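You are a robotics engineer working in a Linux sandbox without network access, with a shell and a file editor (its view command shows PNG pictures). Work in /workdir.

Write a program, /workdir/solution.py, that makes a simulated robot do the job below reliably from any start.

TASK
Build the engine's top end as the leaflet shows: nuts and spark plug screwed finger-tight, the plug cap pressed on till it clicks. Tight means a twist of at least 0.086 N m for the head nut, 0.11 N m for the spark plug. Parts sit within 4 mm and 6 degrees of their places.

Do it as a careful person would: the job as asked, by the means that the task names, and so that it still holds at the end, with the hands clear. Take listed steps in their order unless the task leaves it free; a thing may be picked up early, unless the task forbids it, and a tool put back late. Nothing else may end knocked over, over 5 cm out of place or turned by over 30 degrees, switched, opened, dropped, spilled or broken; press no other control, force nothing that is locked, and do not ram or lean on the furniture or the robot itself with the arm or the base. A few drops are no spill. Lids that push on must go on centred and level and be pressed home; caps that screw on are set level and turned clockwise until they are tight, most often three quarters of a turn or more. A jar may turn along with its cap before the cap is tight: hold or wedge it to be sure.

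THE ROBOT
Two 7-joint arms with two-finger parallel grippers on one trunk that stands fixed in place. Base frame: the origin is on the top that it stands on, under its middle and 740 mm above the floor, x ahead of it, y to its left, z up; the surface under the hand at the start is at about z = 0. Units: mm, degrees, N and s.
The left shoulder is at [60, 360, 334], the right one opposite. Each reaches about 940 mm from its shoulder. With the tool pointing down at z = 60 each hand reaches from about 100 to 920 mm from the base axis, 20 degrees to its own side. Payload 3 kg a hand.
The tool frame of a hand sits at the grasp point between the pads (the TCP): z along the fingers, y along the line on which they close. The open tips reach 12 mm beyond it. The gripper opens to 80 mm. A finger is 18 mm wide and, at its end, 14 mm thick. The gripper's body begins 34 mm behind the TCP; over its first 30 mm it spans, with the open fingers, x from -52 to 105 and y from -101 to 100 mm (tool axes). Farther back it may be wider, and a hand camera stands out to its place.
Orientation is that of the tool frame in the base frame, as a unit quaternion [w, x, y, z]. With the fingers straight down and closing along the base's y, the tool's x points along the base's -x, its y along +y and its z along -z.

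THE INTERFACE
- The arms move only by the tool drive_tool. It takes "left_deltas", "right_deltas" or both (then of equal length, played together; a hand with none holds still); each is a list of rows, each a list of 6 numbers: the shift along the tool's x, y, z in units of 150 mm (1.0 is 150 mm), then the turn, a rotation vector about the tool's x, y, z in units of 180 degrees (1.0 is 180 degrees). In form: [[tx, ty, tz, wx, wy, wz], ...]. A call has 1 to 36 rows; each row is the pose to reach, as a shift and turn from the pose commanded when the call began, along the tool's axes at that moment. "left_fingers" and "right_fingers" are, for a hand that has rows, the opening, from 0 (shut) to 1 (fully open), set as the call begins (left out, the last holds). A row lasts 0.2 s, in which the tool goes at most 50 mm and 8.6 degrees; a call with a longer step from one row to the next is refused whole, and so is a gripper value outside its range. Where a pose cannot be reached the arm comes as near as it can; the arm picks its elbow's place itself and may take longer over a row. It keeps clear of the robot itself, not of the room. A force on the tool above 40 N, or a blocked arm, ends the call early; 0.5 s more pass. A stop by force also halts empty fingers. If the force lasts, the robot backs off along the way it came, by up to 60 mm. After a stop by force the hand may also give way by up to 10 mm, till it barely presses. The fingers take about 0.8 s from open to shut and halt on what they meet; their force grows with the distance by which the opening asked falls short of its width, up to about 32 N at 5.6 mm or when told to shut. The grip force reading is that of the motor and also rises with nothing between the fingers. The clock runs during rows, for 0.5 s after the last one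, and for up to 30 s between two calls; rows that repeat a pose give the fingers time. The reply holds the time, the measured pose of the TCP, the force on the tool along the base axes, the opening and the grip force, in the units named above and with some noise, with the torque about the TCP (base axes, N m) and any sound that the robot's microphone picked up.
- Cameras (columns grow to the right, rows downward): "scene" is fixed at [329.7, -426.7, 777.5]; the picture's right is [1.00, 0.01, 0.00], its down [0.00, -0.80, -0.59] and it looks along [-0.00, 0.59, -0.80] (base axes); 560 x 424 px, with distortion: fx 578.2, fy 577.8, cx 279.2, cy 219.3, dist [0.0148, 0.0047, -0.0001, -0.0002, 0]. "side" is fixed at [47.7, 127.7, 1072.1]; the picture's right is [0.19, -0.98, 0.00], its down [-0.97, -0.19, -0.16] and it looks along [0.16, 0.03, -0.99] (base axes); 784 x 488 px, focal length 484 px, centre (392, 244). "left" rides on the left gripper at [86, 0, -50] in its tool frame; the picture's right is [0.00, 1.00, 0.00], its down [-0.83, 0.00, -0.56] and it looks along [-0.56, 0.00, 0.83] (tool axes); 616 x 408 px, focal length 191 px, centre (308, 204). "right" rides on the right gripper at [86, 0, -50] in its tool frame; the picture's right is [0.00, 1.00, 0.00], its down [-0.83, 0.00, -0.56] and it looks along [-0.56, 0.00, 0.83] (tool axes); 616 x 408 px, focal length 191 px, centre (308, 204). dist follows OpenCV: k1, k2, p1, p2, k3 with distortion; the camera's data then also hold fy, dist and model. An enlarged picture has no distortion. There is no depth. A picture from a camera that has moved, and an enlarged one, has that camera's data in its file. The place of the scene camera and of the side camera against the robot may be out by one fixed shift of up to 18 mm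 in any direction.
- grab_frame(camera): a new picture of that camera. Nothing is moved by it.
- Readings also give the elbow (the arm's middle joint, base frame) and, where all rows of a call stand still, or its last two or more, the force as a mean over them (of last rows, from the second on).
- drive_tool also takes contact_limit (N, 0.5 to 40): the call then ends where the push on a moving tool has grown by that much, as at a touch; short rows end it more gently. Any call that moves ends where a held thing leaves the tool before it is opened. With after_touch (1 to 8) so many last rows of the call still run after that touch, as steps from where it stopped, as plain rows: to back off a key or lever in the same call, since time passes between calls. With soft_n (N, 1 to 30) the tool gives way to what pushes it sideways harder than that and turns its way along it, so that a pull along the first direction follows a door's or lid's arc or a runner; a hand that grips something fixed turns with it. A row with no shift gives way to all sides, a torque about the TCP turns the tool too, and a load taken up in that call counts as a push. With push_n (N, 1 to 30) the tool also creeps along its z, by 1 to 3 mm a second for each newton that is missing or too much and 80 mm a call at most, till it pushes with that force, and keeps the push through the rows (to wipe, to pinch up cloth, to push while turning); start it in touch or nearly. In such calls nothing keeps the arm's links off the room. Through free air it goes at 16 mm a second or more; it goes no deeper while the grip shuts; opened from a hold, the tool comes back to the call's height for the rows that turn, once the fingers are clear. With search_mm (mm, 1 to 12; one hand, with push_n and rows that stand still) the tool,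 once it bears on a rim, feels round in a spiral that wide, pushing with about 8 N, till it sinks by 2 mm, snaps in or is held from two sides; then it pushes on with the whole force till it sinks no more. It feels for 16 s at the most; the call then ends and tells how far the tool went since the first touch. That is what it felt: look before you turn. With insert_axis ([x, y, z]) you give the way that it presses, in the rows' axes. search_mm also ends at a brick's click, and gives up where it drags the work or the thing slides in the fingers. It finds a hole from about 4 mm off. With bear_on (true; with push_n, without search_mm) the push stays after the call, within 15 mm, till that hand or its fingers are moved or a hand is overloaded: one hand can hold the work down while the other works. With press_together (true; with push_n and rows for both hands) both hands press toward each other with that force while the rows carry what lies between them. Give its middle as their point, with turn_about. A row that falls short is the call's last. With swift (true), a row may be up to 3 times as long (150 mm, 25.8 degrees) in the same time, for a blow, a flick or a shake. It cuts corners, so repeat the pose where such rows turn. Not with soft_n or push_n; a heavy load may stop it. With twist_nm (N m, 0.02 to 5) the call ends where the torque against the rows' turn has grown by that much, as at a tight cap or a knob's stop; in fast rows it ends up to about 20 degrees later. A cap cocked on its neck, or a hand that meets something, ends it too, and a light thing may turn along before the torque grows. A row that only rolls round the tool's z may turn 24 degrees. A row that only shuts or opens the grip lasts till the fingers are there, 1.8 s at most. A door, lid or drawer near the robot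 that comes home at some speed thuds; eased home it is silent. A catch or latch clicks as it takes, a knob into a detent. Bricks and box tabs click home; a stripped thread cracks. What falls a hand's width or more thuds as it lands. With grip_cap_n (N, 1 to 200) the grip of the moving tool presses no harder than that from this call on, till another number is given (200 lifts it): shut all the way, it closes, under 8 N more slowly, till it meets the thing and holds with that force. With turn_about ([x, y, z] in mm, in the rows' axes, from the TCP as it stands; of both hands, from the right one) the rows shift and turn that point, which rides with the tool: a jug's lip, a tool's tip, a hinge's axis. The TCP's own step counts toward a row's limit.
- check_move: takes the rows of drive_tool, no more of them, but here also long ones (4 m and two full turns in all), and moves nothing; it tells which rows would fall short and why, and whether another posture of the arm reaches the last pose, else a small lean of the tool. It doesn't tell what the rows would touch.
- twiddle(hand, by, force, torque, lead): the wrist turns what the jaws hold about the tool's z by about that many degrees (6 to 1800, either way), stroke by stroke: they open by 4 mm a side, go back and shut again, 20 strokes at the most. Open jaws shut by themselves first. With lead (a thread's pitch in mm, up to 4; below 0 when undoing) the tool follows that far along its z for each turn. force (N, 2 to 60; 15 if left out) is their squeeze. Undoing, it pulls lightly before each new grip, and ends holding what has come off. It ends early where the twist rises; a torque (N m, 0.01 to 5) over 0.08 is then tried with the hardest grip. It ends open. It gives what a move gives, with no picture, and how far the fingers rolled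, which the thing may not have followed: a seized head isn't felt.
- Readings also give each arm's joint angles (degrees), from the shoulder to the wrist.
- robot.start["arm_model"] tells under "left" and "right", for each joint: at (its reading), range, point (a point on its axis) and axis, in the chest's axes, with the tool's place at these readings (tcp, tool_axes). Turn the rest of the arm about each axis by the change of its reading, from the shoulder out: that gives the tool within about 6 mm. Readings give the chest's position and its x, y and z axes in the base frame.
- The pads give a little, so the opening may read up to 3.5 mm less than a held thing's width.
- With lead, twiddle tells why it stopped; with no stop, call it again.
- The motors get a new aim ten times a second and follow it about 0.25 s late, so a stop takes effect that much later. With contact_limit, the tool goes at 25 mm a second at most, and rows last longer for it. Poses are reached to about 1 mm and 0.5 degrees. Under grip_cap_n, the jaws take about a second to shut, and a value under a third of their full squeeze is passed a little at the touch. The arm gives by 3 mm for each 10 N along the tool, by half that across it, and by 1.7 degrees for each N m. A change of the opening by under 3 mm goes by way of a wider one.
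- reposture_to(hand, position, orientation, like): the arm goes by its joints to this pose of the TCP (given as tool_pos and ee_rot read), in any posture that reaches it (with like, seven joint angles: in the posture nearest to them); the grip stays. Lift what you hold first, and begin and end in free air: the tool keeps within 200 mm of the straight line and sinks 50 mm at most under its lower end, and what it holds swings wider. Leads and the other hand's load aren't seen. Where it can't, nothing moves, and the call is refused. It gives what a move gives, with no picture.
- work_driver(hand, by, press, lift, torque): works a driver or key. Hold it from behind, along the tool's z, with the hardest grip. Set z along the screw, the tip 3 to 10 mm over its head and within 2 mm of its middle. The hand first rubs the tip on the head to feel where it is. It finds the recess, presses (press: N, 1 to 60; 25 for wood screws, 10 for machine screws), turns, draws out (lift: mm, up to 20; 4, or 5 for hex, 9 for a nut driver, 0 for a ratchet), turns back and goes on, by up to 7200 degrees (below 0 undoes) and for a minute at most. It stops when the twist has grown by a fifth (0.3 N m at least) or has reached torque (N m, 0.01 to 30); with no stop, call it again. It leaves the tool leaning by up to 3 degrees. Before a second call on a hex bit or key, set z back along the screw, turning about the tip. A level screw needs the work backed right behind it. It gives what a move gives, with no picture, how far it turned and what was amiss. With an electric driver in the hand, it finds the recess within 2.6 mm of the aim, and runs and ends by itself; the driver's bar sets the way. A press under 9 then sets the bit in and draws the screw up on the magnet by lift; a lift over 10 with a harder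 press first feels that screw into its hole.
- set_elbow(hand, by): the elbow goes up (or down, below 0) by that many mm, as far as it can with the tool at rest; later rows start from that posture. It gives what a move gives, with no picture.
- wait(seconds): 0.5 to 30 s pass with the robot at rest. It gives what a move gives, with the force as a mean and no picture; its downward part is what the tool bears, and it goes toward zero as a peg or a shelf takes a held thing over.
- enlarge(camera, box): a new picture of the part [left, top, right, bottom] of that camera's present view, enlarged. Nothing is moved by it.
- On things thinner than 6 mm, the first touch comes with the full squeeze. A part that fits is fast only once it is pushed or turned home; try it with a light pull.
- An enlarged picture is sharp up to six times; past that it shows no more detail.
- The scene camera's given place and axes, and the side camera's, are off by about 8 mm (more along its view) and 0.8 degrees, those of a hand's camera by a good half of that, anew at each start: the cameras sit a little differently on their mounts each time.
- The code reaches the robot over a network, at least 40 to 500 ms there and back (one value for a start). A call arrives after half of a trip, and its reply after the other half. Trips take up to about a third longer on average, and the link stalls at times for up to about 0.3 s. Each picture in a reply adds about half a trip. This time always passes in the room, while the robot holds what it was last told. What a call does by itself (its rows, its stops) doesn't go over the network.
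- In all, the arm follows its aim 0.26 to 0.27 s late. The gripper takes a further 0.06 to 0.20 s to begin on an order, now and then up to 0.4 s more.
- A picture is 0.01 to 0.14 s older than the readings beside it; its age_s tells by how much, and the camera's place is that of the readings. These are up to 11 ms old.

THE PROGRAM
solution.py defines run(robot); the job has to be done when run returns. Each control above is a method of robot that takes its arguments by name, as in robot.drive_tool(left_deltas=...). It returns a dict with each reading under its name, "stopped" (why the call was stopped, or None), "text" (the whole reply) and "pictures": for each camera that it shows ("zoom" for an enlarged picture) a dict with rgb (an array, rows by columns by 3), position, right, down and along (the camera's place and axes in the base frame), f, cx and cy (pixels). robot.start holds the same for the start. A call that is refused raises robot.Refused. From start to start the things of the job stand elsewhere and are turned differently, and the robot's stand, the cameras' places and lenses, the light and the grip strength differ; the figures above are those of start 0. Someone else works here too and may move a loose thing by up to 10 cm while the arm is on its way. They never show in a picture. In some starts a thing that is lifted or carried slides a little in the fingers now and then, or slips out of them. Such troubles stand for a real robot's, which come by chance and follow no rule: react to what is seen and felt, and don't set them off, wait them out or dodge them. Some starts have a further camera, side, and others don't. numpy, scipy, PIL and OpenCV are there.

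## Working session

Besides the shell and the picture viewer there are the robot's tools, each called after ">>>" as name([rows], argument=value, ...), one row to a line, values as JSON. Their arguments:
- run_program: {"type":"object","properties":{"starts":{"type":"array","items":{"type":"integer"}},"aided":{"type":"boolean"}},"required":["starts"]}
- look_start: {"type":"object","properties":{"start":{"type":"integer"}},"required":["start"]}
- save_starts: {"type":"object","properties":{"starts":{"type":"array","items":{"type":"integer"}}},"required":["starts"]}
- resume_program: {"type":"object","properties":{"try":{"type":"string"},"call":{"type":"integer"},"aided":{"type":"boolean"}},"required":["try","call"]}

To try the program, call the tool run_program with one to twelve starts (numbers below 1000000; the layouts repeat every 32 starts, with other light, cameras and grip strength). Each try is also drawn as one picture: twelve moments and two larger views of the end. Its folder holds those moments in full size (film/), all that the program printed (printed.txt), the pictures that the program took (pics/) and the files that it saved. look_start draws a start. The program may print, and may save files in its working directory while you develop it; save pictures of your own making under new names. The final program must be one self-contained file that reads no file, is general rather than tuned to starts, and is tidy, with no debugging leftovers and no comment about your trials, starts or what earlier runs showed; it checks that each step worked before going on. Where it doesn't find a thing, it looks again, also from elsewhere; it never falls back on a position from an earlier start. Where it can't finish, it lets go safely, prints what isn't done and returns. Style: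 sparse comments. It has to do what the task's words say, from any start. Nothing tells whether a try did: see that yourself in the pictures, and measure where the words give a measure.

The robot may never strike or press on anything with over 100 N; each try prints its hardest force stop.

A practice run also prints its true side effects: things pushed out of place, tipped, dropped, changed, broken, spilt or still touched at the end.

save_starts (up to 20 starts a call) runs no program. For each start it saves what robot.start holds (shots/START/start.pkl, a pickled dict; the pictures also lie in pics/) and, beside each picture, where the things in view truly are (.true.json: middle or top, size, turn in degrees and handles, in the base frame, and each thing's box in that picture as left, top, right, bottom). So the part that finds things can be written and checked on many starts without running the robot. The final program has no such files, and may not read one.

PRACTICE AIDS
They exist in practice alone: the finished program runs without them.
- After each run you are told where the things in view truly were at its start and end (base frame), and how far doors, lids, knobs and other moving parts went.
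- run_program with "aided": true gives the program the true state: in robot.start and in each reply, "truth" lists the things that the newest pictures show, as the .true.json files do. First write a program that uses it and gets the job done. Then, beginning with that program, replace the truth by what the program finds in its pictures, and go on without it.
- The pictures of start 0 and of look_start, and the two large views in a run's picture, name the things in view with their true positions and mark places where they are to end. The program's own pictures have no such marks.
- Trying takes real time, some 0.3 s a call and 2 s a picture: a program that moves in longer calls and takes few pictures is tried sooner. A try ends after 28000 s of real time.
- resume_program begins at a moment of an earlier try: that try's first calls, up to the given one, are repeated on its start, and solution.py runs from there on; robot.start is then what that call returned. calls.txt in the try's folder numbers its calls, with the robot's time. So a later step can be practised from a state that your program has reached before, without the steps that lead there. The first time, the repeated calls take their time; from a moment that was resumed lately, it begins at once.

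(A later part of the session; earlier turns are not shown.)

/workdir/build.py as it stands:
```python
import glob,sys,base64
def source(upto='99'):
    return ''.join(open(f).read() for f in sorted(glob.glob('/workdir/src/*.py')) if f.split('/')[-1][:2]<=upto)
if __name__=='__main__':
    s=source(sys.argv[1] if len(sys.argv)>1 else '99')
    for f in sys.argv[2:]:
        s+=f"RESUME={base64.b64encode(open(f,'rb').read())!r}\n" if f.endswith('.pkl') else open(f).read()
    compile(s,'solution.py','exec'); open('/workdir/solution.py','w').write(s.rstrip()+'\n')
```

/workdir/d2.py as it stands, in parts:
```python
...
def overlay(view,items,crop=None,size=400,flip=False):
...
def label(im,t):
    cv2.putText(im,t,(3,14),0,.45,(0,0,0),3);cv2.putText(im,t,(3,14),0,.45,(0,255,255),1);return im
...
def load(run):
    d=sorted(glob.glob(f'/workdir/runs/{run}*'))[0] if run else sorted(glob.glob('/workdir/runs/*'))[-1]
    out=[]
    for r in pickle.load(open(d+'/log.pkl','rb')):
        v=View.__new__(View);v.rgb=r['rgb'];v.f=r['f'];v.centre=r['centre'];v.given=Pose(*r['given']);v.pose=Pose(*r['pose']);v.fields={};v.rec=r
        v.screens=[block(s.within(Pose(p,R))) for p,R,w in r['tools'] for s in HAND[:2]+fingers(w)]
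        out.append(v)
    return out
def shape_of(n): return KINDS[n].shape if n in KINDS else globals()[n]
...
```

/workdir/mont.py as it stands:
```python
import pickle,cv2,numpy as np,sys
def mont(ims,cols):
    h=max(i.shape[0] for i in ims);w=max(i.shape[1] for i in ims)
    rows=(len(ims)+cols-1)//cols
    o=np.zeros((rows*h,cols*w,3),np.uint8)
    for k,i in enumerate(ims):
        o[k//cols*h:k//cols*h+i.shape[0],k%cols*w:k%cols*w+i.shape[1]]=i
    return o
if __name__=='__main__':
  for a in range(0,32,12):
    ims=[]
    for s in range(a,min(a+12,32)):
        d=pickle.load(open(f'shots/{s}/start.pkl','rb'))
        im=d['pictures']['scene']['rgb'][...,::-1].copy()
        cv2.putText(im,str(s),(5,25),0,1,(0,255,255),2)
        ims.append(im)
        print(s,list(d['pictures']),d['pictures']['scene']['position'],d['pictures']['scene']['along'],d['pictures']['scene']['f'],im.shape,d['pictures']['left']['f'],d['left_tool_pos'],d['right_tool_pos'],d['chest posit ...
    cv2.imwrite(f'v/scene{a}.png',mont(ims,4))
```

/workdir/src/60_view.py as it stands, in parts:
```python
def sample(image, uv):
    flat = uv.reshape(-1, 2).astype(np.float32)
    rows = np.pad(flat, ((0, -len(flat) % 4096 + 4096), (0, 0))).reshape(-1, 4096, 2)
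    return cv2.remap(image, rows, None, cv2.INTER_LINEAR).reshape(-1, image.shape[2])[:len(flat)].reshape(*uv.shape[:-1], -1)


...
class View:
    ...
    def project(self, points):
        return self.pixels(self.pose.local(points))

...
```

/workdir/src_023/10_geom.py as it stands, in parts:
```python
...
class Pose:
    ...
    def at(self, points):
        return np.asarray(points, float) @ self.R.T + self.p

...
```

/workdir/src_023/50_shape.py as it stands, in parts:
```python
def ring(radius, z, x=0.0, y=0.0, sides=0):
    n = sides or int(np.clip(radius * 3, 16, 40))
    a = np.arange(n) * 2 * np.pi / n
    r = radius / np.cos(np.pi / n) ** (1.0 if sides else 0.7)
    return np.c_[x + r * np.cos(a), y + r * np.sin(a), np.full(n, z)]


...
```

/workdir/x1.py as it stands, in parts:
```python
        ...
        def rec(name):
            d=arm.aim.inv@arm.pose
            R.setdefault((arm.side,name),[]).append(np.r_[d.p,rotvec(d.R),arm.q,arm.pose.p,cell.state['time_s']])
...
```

```bash
cd /workdir; for k in "reed valve" dowel "base gasket" barrel "head gasket" "head \[" nut "spark plug" "plug cap"; do for s in 2 3 7 17 21 23 24 25 26; do grep -A2 -E "\] inspect $k" runs/024_start$s/log.txt | grep -E "inspect|ABSENT" | sed -E 's/^\[[0-9]+ [0-9]+s (p[0-9]+)\] inspect [a-z ]+\[[^]]*\]/\n'$s' \1/; s/^\[.*\] ABSENT/ABS/; s/(True|False) \[.*/\1/' | tr -d '\n' | sed -E 's/ +/ /g; s/('$s' p)/\n\1/g'; done | sed "s/^/${k:0:6} /"; echo; done | grep -v "^.\{6\} *$" | awk '{printf "%s | ", $0} NR%3==0{print ""}'
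```

```text
reed v 2 p11 [ 1. -1. 12.] 0.26 TrueABS False | reed v 2 p16 [ 0. -0.5 -1. ] 1.26 True | reed v 3 p11 [-1. -0.5 6. ] 0.22 TrueABS False | 
reed v 3 p16 [-0.5 0. -1. ] 1.27 True | reed v 7 p11 [ 0.5 -1. 4. ] 0.16 TrueABS False | reed v 7 p16 [ 1. 0.5 -1. ] 1.22 True | 
reed v 17 p11 [-1. -0.5 6. ] 0.21 TrueABS False | reed v 17 p16 [ 0.5 -0.5 -1. ] 1.28 True | reed v 21 p11 [ 1. 0. 23.] 0.20 TrueABS False | 
reed v 21 p16 [-0.5 1. -1. ] 1.21 True | reed v 23 p11 [-0.5 -1. 4. ] 0.18 TrueABS False | reed v 23 p16 [ 1. 1. -0.] 1.19 True | 
reed v 24 p11 [-0.5 -1. 19. ] 0.18 TrueABS False | reed v 24 p16 [ 0. -1. -0.] 1.12 True | reed v 25 p11 [-1. 1. 3.] 0.24 TrueABS False | 
reed v 25 p16 [ 0. -0. -1.] 1.15 True | reed v 26 p11 [-1. -0.5 6. ] 0.18 TrueABS False | reed v 26 p14 [-0.5 0.5 4. ] 0.20 True | 
reed v 26 p22 [-0. 0. -1.] 1.09 True | dowel 2 p17 [ 0. -0. -1.] 0.26 TrueABS False | dowel 2 p22 [ 0. 0. -0.] 1.29 True | 
dowel 2 p27 [ 0. 0. -0.] 2.88 True | dowel 2 p28 [-1. -0.5 9. ] 0.59 False | dowel 3 p17 [-0. 0. 10.] 0.79 TrueABS True | 
dowel 3 p34 [-0. 0. 1.] 1.77 True | dowel 3 p39 [-0. -0. 1.] 2.71 True | dowel 3 p40 [-0.5 -0.5 -1. ] 0.20 False | 
dowel 7 p17 [ 0. 0. -1.] 0.40 TrueABS False | dowel 7 p22 [-0. 0. 0.] 2.87 True | dowel 7 p26 [-0. 0. 1.] 2.15 True | 
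dowel 7 p27 [ 0. 0. -1.] 0.16 False | dowel 17 p17 [ 0. -0. 4.] 0.66 TrueABS True | dowel 17 p22 [ 0. -0. 0.] 2.10 True | 
dowel 17 p26 [0. 0. 1.] 2.41 True | dowel 17 p27 [ 1. -1. 6.] 0.55 False | dowel 21 p17 [ 0. -0. 4.] 0.58 TrueABS True | 
dowel 21 p22 [ 0. -0. -0.] 2.06 True | dowel 21 p26 [ 0. 0. -0.] 1.86 True | dowel 21 p27 [1. 0.5 1. ] 0.31 False | 
dowel 23 p17 [ 0. -0. 10.] 0.63 TrueABS True | dowel 23 p23 [-0. -0. -0.] 3.02 True | dowel 23 p27 [0. 0. 1.] 2.13 True | 
dowel 23 p28 [-1. 1. -1.] 0.26 False | dowel 24 p17 [-0. 0. 23.] 0.85 TrueABS True | dowel 24 p22 [-0. -0. 11.] 0.62 True | 
dowel 24 p23 [-0. -0. 5.] 0.71 True | dowel 24 p24 [-0. -0. 1.] 1.29 True | dowel 24 p28 [-0. -0. -0.] 1.68 True | 
dowel 24 p29 [-1. 1. -0.] 0.28 False | dowel 25 p17 [ 0. -0. 5.] 0.62 TrueABS True | dowel 25 p22 [ 0. -0. 1.] 2.84 True | 
dowel 25 p26 [-0. -0. 1.] 2.77 True | dowel 25 p27 [-0.5 0.5 1. ] 0.27 False | dowel 26 p23 [-0. 0. 8.] 0.31 TrueABS False | 
dowel 26 p35 [-0. 0. 1.] 1.93 True | dowel 26 p39 [0. 0. 0.] 2.39 True | dowel 26 p40 [ 0. -1. 7.] 0.52 False | 
base g 2 p28 [-1. -0.5 9. ] 0.59 FalseABS False | base g 2 p32 [0. 0. 1.] 0.89 True | base g 3 p40 [-0.5 -0.5 -1. ] 0.20 FalseABS False | 
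base g 3 p44 [1. 0. 1.] 0.71 True | base g 7 p27 [ 0. 0. -1.] 0.16 FalseABS False | base g 7 p31 [0.5 0.5 1. ] 0.46 True | 
base g 17 p27 [ 1. -1. 6.] 0.55 FalseABS False | base g 17 p31 [-1. -0.5 1. ] 0.80 True | base g 21 p27 [1. 0.5 1. ] 0.31 FalseABS False | 
base g 21 p31 [-1. -0.5 2. ] 0.52 True | base g 23 p28 [-1. 1. -1.] 0.26 FalseABS False | base g 23 p32 [-0. -0.5 1. ] 0.71 False | 
base g 23 p57 [-0. -0.5 1. ] 0.67 False | base g 23 p80 [-0.5 0. -0. ] 0.62 False | base g 23 p103 [-1. -0.5 1. ] 0.69 True | 
base g 24 p29 [-1. 1. -0.] 0.28 FalseABS False | base g 24 p33 [ 0. -0.5 2. ] 0.63 False | base g 24 p60 [-0.5 -0. 1. ] 0.42 False | 
base g 24 p83 [-1. 0.5 1. ] 0.40 True | base g 25 p27 [-0.5 0.5 1. ] 0.27 FalseABS False | base g 25 p30 [-0.5 0.5 1. ] 0.28 False | 
base g 26 p40 [ 0. -1. 7.] 0.52 FalseABS False | base g 26 p44 [-0.5 -1. 1. ] 0.91 True | barrel 2 p33 [-1. -1. 37.] 0.22 TrueABS False | 
barrel 2 p36 [ 1. 1. 38.] 0.23 True | barrel 2 p41 [ 0. 0. -0.] 0.91 True | barrel 3 p45 [ 1. 1. -1.] -0.01 TrueABS False | 
barrel 3 p49 [0. 0. 0.] 0.97 True | barrel 7 p32 [ 1. 0.5 37. ] 0.23 TrueABS False | barrel 7 p36 [-0.5 -0. 0. ] 0.95 True | 
barrel 17 p32 [-0. 0.5 39. ] 0.29 TrueABS False | barrel 17 p36 [ 0. -0.5 0. ] 0.99 True | barrel 21 p32 [ 0.5 -1. 33. ] 0.00 TrueABS False | 
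barrel 21 p38 [ 1. -1. 10.] 0.60 True | barrel 21 p40 [-0. 0.5 -0. ] 0.97 True | barrel 23 p104 [ 1. 0.5 36. ] 0.12 TrueABS False | 
barrel 23 p108 [ 0. 0. -0.] 0.95 True | barrel 24 p84 [-1. -1. 6.] 0.11 TrueABS False | barrel 24 p88 [ 0. 0. -0.] 0.89 True | 
barrel 26 p45 [ 1. 1. -1.] -0.03 TrueABS False | barrel 26 p49 [-0. 0.5 0. ] 0.93 True | head g 2 p42 [ 1. 1. -1.] 0.45 FalseABS False | 
head g 2 p48 [ 1. -0. -0.] 0.85 True | head g 3 p50 [ 0.5 0.5 -1. ] 0.57 FalseABS False | head g 3 p54 [ 0.5 -0. 0. ] 0.91 True | 
head g 7 p37 [ 0.5 1. -1. ] 0.52 FalseABS False | head g 7 p41 [-0.5 -0. 0. ] 0.80 True | head g 17 p37 [ 0.5 0.5 -1. ] 0.55 FalseABS False | 
head g 17 p41 [ 0.5 -1. 1. ] 0.69 False | head g 21 p41 [ 0.5 -1. -1. ] 0.45 FalseABS False | head g 21 p45 [ 0. -0.5 1. ] 0.82 True | 
head g 23 p109 [ 0.5 0.5 -1. ] 0.48 FalseABS False | head g 23 p113 [ 0.5 0. -0. ] 0.75 False | head g 24 p89 [-0.5 1. -1. ] 0.43 FalseABS False | 
head g 24 p93 [-1. 0.5 -0. ] 0.82 True | head g 26 p50 [ 1. 0.5 -1. ] 0.57 FalseABS False | head g 26 p54 [-0. 0.5 0. ] 0.94 True | 
head  2 p49 [ 1. 1. 33.] 0.06 TrueABS False | head  2 p53 [ 0.5 -0.5 -0. ] 1.15 True | head  3 p55 [ 1. 1. -1.] 0.01 TrueABS False | 
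head  3 p59 [0.5 0.5 0. ] 1.06 True | head  7 p42 [1. 0.5 9. ] 0.09 TrueABS False | head  7 p46 [-1. -0. 0.] 1.09 True | 
head  21 p46 [-0. 0.5 33. ] 0.05 TrueABS False | head  21 p50 [-0.5 -1. -0. ] 1.03 True | head  24 p94 [-0.5 0. 25. ] 0.12 TrueABS False | 
head  24 p98 [1. 0. 1.] 1.14 True | head  26 p55 [ 0.5 1. 31. ] 0.05 TrueABS False | head  26 p59 [-0. -0.5 0. ] 1.15 True | 
nut  | nut 2 p54 [-1. -1. -0.] 0.37 TrueABS False | nut 2 p60 [-0. -0.5 -0. ] 1.18 True | 
nut 3 p60 [1. 1. 0.] 0.41 TrueABS True | nut 3 p66 [1. 0.5 0. ] 0.49 True | nut 3 p67 [-1. 0. 0.] 0.42 True | 
nut 3 p68 [-1. 0. 0.] 0.42 True | nut 3 p69 [-0. -0.5 -1. ] 0.39 True | nut 7 p47 [-1. -0.5 -1. ] 0.44 TrueABS True | 
nut 7 p53 [-1. -0.5 5. ] 1.15 True | nut 7 p54 [-0.5 -1. 0. ] 1.26 True | nut 7 p58 [ 1. 0. -1.] 1.04 True | 
nut 7 p63 [-0.5 1. -1. ] 1.13 True | nut 7 p67 [ 0. -1. 0.] 1.17 True | nut 21 p51 [ 0.5 1. -0. ] 0.32 TrueABS False | 
nut 21 p58 [1. 0. 5.] 1.12 True | nut 21 p59 [0.5 0. 1. ] 1.31 True | nut 21 p63 [-0.5 -0.5 -0. ] 1.00 True | 
nut 24 p99 [-1. -1. -0.] 0.37 TrueABS False | nut 24 p104 [ 0.5 0.5 -0. ] 0.96 True | nut 24 p109 [1. 0.5 4. ] 1.03 True | 
nut 24 p110 [-1. 0. -1.] 1.13 True | nut 24 p117 [-1. -0.5 -0. ] 0.40 True | nut 24 p118 [-0.5 -1. -1. ] 0.37 True | 
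nut 24 p125 [0.5 0.5 5. ] 0.95 True | nut 24 p126 [-1. 0. -1.] 1.12 True | nut 26 p60 [-1. -1. 0.] 0.41 TrueABS True | 
nut 26 p65 [-0.5 -1. -1. ] 0.40 True | nut 26 p72 [-0.5 -0.5 0. ] 1.26 True | nut 26 p76 [-0. -1. -1.] 0.99 True | 
spark  7 p68 [-1. -1. 14.] 0.11 TrueABS False | spark  7 p73 [-1. 0.5 1. ] 0.90 True | spark  7 p74 [-1. -0. 1.] 0.95 True | 
plug c 7 p75 [1. 0. 3.] 0.25 FalseABS False | plug c 7 p80 [-1. 0.5 -1. ] 1.06 True | 
```

```bash
cd /workdir; python3 - <<'EOF'
from d2 import *
ims=[]
for s,ids in ((23,(27,31,56,102,108,112)),(24,(28,32,59,82)),(17,(36,40)),(7,(30,)),(21,(30,)),(24,(21,22,23,16))):
    V=load(f'024_start{s}')
    for i in ids:
        v=V[i];n,p,R=v.rec['items'][-1];P=Pose(p,R)
        im=overlay(v,[(shape_of(n),P)] ,crop=1.5 if n!='dowel' else 5,size=280,flip=True)
        c=np.median(sample(v.rgb,v.project(P.at(ring(25,1.5)))),0)
        ims.append(label(im,f'{s} {i} {n[:4]} {c}'))
cv2.imwrite('v/a.png',mont(ims,6))
EOF
```

```text
(no output)
```

View /workdir/v/a.png

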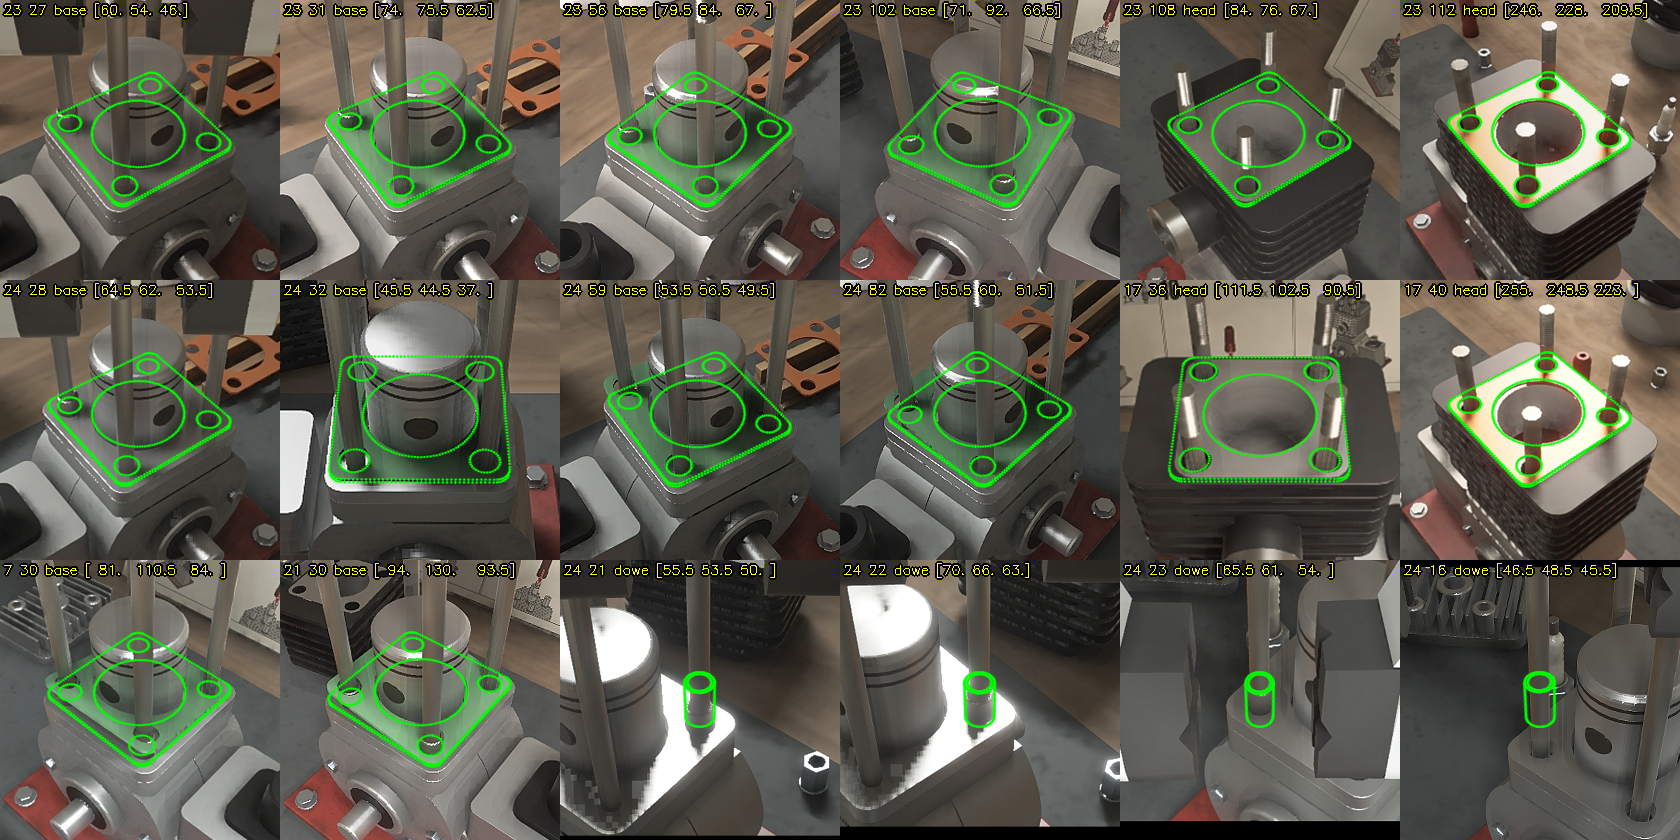

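```bash
cd /workdir; for s in 2 3 7 17 21 23 24 26; do echo "== $s"; awk '/===== base/{p=1} /===== nut/{p=0} p' runs/024_start$s/log.txt | grep -E "=====|lowered|sits|in hand" | cut -d']' -f2- | sed -E 's/ real.*//; s/ +/ /g; s/lowered ([0-9]+) (\S+) .*/L\2/; s/in hand \[ ?(\S+) (\S+) (\S+) (\S+) (\S+) (\S+) ?\].*/ih(\1,\2,\3,\4,\5,\6)/' | tr -d '\n' | sed 's/=====/\n/g' | cut -c1-420; echo; done; grep barrel runs/024_start21/trace.txt | sed -n '25,50p' | cut -c1-120
```

```text
== 2
 
 base gasket ih(0.87,0.58,-0.36,-0.11,-0.02,-0.34) L-0.70 sits [0.77 0.64 0. ] 0.02 
 barrel ih(0.68,0.03,-0.09,-0.02,0.35,0.09) L7.59 L7.59 L0.39 sits [ 0.11 -0.03 -0. ] -0.06 
 head gasket ih(1.03,-0.47,0.04,-0.04,-4.19,0.13) L-0.40 sits [ 1.26 -0.13 0. ] -0.52 
 head ih(-0.73,-0.43,-0.13,0.21,0.1,0.16) L0.15 sits [ 0.63 -0.53 -0. ] 0.26

== 3
 
 base gasket ih(0.45,-0.08,0.13,0.17,-0.07,0.12) L-1.59 sits [0.55 0.29 0. ] -0.72 
 barrel ih(0.18,0.26,0.12,-0.18,0.3,-0.37) L0.17 sits [ 0.02 -0.08 0. ] -0.55 
 head gasket ih(1.46,-0.29,0.22,-0.15,0.8,0.13) L-0.67 sits [ 0.43 -0.03 0. ] -0.38 
 head ih(-0.63,1.1,0.2,-0.64,-0.31,0.32) L0.12 sits [0.41 0.36 0. ] 0.11 sits [ 1.14 0.71 -0. ] 16.79

== 7
 
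 base gasket ih(-0.1,-0.55,-0.01,-0.03,-0.06,0.27) L-0.28 sits [0.57 0.84 0. ] -2.82 
 barrel ih(0.96,-0.24,0.05,-0.03,0.52,0.03) L9.25 L9.35 L9.84 L0.45 sits [-0.38 -0.15 -0. ] -0.07 
 head gasket ih(-0.84,-0.25,-0.04,-0.18,0.26,-0.21) L-0.56 sits [-0.54 0.23 -0. ] 0.08 
 head ih(1.03,-0.67,-0.21,-0.4,0.37,-0.11) L0.85 sits [-0.92 -0.13 -0. ] 0.03 sits [-0.31 -0.27 -0. ] 28.04

== 17
 
 base gasket ih(-0.18,-0.11,0.14,-0.14,-0.08,-0.01) L-0.40 sits [-0.19 -0.22 0. ] -0.39 
 barrel ih(0.43,-0.02,-0.28,-0.08,0.28,0.) L7.90 L0.40 sits [ 0.04 -0.46 -0. ] -0.18 
 head gasket ih(0.03,-0.38,-0.19,0.,0.23,-0.43) L-0.28

== 21
 
 base gasket ih(-0.05,0.35,-0.14,-0.28,0.2,-0.13) L-0.06 sits [0.39 0.02 0. ] -0.09 
 barrel ih(0.12,-0.3,-0.17,-0.03,0.3,0.08) L8.78 L8.58 L8.28 L8.28 L8.38 L8.18 L8.38 L8.68 L8.38 ih(0.24,0.04,0.18,-0.22,-1.09,-0.09) L9.00 L9.40 L9.20 L9.20 L9.00 L9.10 L9.30 L9.00 L9.00 ih(-0.13,0.,0.15,-0.07,0.38,0.09) L9.04 L9.14 L9.24 L9.24 L9.24 L9.04 L9.14 L9.04 L9.24 sits [ 0.95 -1.02 10. ] -1.15 L10.60 L10.90 L10.90 L11.20 L11.20 L10.80 L11.00 L11.20 L11.20 ih(-1.51,-0.4,1.9,-0.58,0.84,-0.12) L9.42 L9.34 L9.
 head gasket ih(-0.88,0.03,-0.06,-0.17,0.31,-0.1) L-0.48 sits [ 0.77 -0.75 0. ] 0.26 
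 head ih(-0.42,-0.64,-0.23,-0.24,0.09,-0.38) L-0.23 sits [-0.22 -0.99 -0. ] -0.77

== 23
 
 base gasket ih(-0.79,0.65,0.06,-0.01,-0.04,0.11) L-0.03 sits [-0.29 -0.02 0. ] -0.49 
 barrel ih(-0.29,1.13,-0.21,0.01,0.31,-0.14) L7.92 L0.73 sits [-0.03 -0.03 -0. ] -0.45 
 head gasket ih(1.16,0.43,0.04,-0.24,0.29,-0.11) L-0.35

== 24
 
 base gasket ih(-0.54,0.14,0.11,-0.01,0.03,0.12) L-0.28 sits [-1.35 0.85 0. ] -1.29 
 barrel ih(0.1,0.36,-1.14,-0.7,0.02,-1.05) L10.10 L10.20 L7.51 L1.03 sits [ 0.12 -0.22 -0. ] -0.36 
 head gasket ih(-0.07,0.33,-0.14,-0.03,0.12,0.18) L-0.40 sits [-0.88 0.66 0. ] 0.39 
 head ih(0.6,0.25,-0.43,0.06,0.06,-0.11) L0.43 sits [ 0.58 -0.85 0. ] 0.31

== 26
 
 base gasket ih(0.55,0.51,-0.05,-0.3,0.06,-0.25) L-0.83 sits [-0.16 -0.45 0. ] 0.56 
 barrel ih(-0.04,-0.18,-0.43,0.05,0.29,-0.03) L0.46 sits [ 0.05 0.5 -0. ] -0.31 
 head gasket ih(-1.07,-0.44,-0.46,-0.29,0.18,-0.13) L-0.09 sits [-0.05 0.31 -0. ] -0.19 
 head ih(1.17,-0.49,0.07,-0.2,0.16,-0.18) L-0.50 sits [ 0.13 -0.57 0. ] -0.02 sits [-0.97 -0.89 0. ] 17.21

538 barrel 1.1 0 110.58 [-0.24  0.3 ] [-0.23 -0.37 -0.11] [-0.76 -0.22  0.47] [-0.08  0.02 -0.01]
539 barrel 1.1 0 109.88 [-0.06  0.11] [-0.15  0.04 -0.11] [-0.86  0.88  1.97] [-0.04  0.07  0.04]
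540 barrel 1.1 0 109.78 [-0.05  0.01] [-0.07 -0.04 -0.11] [-0.36 -0.02  4.07] [-0.11  0.08  0.04]
541 barrel 1.1 0 109.78 [-0.25  0.11] [ 0.01 -0.13  0.21] [-0.76 -1.02  9.17] [ 0.11  0.22 -0.01]
543 barrel 1.1 0 109.78 [-0.24  0.02] [-0.23 -0.04  0.21] [ 1.64  1.18 -1.03] [ 0.05 -0.04  0.  ]
544 barrel 1.1 0 109.78 [-0.04 -0.26] [ 0.01 -0.29 -0.35] [-1.56 -1.02  0.67] [-0.04  0.04  0.01]
545 barrel 1.1 0 109.78 [0.22 0.14] [-0.15  0.04  0.13] [-1.96 -1.42  2.17] [0.01 0.12 0.01]
546 barrel 1.1 0 109.78 [0.3  0.23] [ 0.1  -0.04  0.13] [-1.16 -0.82  5.27] [ 0.14  0.12 -0.01]
547 barrel 1.1 0 109.78 [0.3  0.32] [ 0.01 -0.12  0.13] [-0.16 -1.52  8.67] [0.16 0.2  0.03]
549 barrel 1.1 0 109.78 [-0.1  -0.16] [-0.07 -0.04 -0.43] [-0.46 -1.02 -1.53] [-0.01  0.05  0.  ]
550 barrel 1.1 0 109.88 [-0.1  -0.06] [-0.07 -0.04  0.05] [-0.66  0.28  0.57] [-0.01  0.    0.01]
551 barrel 1.1 0 109.78 [-0.2  -0.06] [-0.15 -0.12  0.05] [-0.66  0.38  3.07] [0.01 0.05 0.01]
552 barrel 1.1 0 109.68 [-0.19 -0.16] [-0.07 -0.21  0.13] [ 0.14 -0.82  4.37] [ 0.    0.1  -0.03]
553 barrel 1.1 0 109.88 [-0.1  -0.24] [ 0.34 -0.13  0.13] [-1.86 -5.42  9.17] [-0.03  0.36  0.  ]
555 barrel 1.1 0 109.98 [0.28 0.13] [-0.07  0.12  0.13] [-0.56 -0.72  0.47] [-0.04  0.05  0.  ]
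556 barrel 1.1 0 109.78 [0.19 0.23] [-0.07 -0.04 -0.43] [ 0.04 -0.62  2.37] [ 0.04  0.03 -0.01]
557 barrel 1.1 0 109.78 [0.09 0.52] [-0.31 -0.12  0.05] [-0.46  2.48  4.17] [0.07 0.09 0.03]
558 barrel 1.1 0 109.68 [-0.02 -0.56] [-0.07 -0.37  0.05] [-0.66 -0.32  9.07] [ 0.18  0.21 -0.01]
560 barrel 1.1 0 110.18 [-0.19 -0.5 ] [0.1  0.12 0.05] [1.44 2.48 0.57] [ 0.15 -0.11  0.01]
561 barrel 1.1 0 109.98 [-0.51 -0.47] [ 0.26 -0.04  0.05] [ 0.44  0.38 -0.03] [ 0.03 -0.08 -0.02]
562 barrel 1.1 0 109.88 [-0.3  -0.17] [ 0.09 -0.21  0.05] [ 0.54 -4.92  6.57] [-0.03  0.12  0.02]
564 barrel 1.1 0 112.18 [0.06 0.3 ] [-0.23 -0.04  0.05] [-1.46 -2.42  1.37] [-0.08  0.08 -0.02]
565 barrel 1.1 0 110.88 [0.32 0.67] [-0.23 -0.04  0.05] [ 0.24 -0.62  0.17] [-0.06  0.04  0.01]
566 barrel 1.1 0 110.18 [-0.08  0.96] [-0.39 -0.04  0.05] [-0.36 -0.72  0.37] [-0.07  0.04  0.02]
567 barrel 1.1 0 110.28 [0.11 0.77] [-0.07  0.12  0.05] [-0.56  0.48  2.57] [ 0.12  0.06 -0.01]
568 barrel 1.1 0 110.18 [0.02 0.67] [-0.23 -0.04  0.05] [-1.26  1.48  5.87] [ 0.22  0.11 -0.02]
```

```bash
cd /workdir; grep -B8 -A12 "barrel slipped" runs/024_start2/log.txt | cut -c1-200; grep -B6 -A8 "gasket slipped" runs/024_start25/log.txt | cut -c1-220; grep -E "twiddle|TROUBLE" runs/024_start7/log.txt | cut -c1-170 | tail -12
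```

```text
[620 652s p33] checkpoint 4
[620 652s p33] ===== barrel real 705 cpu 37
[620 652s p33] take barrel right 0 [ 0.  0. 68.] 80 [ 83.14 153.98   0.  ] 0.00
[628 667s p34] confirm barrel [0.75 0.75] [-0.32  1.39  1.23]
[632 672s p35] confirm barrel [0.82] [ 0.3  -0.63  1.22]
[638 677s p35] before [ 0.5  -0.09 67.86]
[639 678s p35] gripped 65.90 [-0.1 -0.5  0.5] [ 0.51  0.96 67.96]
[640 681s p35] NOTE drive_tool stopped in row 5 (right hand): the held thing left the tool; the commanded pose is now the measured one ['stopped in row 5 (right hand): the held thing left the tool; th
[640 681s p35] TROUBLE the barrel slipped out of the fingers
[646 689s p36] inspect barrel [-0.04 -0.    0.02] [ 1.  1. 38.] 0.23 True [-0.04 -0.08 -0.1  -0.12 -0.13 -0.12 -0.1  -0.08 -0.06 -0.06 -0.03  0.04]
[659 705s p37] take barrel right 0 [ 0.  0. 68.] 80 [109.92 166.17   0.01] 0.00
[670 724s p38] confirm barrel [0.74 0.74] [0.05 1.66 1.44]
[674 728s p39] confirm barrel [0.89] [ 0.22 -0.56  0.93]
[678 732s p39] before [ 0.23 -0.24 67.54]
[679 733s p39] gripped 66.10 [2.  2.1 0.4] [-0.7   0.55 67.54]
[685 741s p40] in hand [ 0.68  0.03 -0.09 -0.02  0.35  0.09] 0.98 66.10
[685 741s p40] host [-0.47 -0.52 -0.14] 0.64 [0. 0. 0.]
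[706 770s p40] lowered 0 7.59 [0. 0. 0.] [ 0.56  0.01 -0.  ] [-0.6   1.03  7.78]
[710 774s p40] lowered 1 7.59 [-0.7 -0.   0. ] [ 0.79  0.23 -0.  ] [ 0.7  -0.27  6.78]
[722 784s p40] lowered 2 0.39 [0.7 0.  0. ] [ 0.7   0.19 -0.  ] [-0.9  -3.57  9.38]
[729 794s p41] inspect barrel [-0.49 -0.01  0.14] [ 0.  0. -0.] 0.91 True [0.88 0.91 0.85 0.75 0.49 0.26 0.14 0.08 0.07 0.06 0.05 0.01]
[446 499s p28] confirm base gasket [0.91 0.91] [ 0.02 -0.48  0.22]
[454 507s p29] confirm base gasket [0.96] [ 0.05 -0.02  0.27]
[459 512s p29] before [29.38  0.36  4.44]
[460 514s p29] gripped 61.70 [-0.8 -0.3 -1. ] [29.38  0.37  4.44]
[462 516s p29] REFUSED reposture_to was refused: it found no way there; nothing moved {'position': array([452.89, 247.37, 180.54]), 'like': array([-15.49, -12.42,  33.42, 159.3 ,  83.94,  25.3 , -63.25])} left [(array([-
[464 525s p29] NOTE drive_tool stopped in row 18 (left hand): the held thing left the tool; the commanded pose is now the measured one ['heard: thud', 'stopped in row 18 (left hand): the held thing left the tool; the com
[464 525s p29] TROUBLE the base gasket slipped out of the fingers
[470 535s p30] inspect base gasket [0.02 0.12 0.05] [-0.5  0.5  1. ] 0.28 False [0.27 0.27 0.28 0.27 0.26 0.21 0.22 0.24 0.23 0.25 0.25 0.22]
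[483 551s p32] TROUBLE no hand gets at the base gasket
[483 551s p32] TROUBLE no hand gets at the base gasket
[483 551s p32] TROUBLE no hand gets at the base gasket
[483 551s p32] TROUBLE no hand gets at the base gasket
[483 551s p32] TROUBLE no hand gets at the base gasket
[483 551s p32] FAILED the base gasket could not be fitted
[483 551s p32] truth [('gasket', 96.0, -8.0, 5.0, -164.0, 175)]
[905 1354s p57] twiddle 135.00 the twist at the wrist rose to the torque asked for 192.32 [ 22.57 -22.79 207.16] [ 0.2 -0.2 -0.7]
[1047 1542s p62] twiddle 930.00 None 196.78 [-23.63 -22.39 213.96] [0. 1. 0.]
[1048 1602s p62] twiddle 900.00 None 194.39 [-23.53 -22.59 211.56] [-0.2 -0.4  0. ]
[1049 1636s p62] twiddle 312.00 the twist at the wrist rose to the torque asked for 192.53 [-22.73 -21.99 209.66] [ 0.9  0.3 -0.8]
[1088 1759s p66] twiddle 1210.00 None 196.71 [ 23.06  23.21 211.96] [-0.2  0.9  0.9]
[1089 1822s p66] twiddle 900.00 None 194.10 [ 22.76  23.61 209.36] [-0.2 -0.4  0.7]
[1090 1844s p66] twiddle 64.00 the twist at the wrist rose to the torque asked for 193.91 [ 22.96  23.61 209.16] [ 0.7 -0.2 -0.2]
[1248 2057s p72] twiddle 930.00 None 183.68 [ -0.74   0.41 244.36] [ 0.3  0.2 -0.5]
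[1249 2117s p72] twiddle 900.00 None 180.99 [ -1.94   1.21 241.66] [1.  0.4 0.2]
[1250 2188s p72] twiddle 900.00 None 180.28 [ -1.04   1.51 240.96] [ 0.7  0.3 -0.2]
[1250 2188s p72] TROUBLE the spark plug does not come tight
[1262 2219s p73] twiddle 2.00 the twist at the wrist rose to the torque asked for 180.50 [ -1.74   1.21 229.66] [-0.1 -0.1 -0.6]
```

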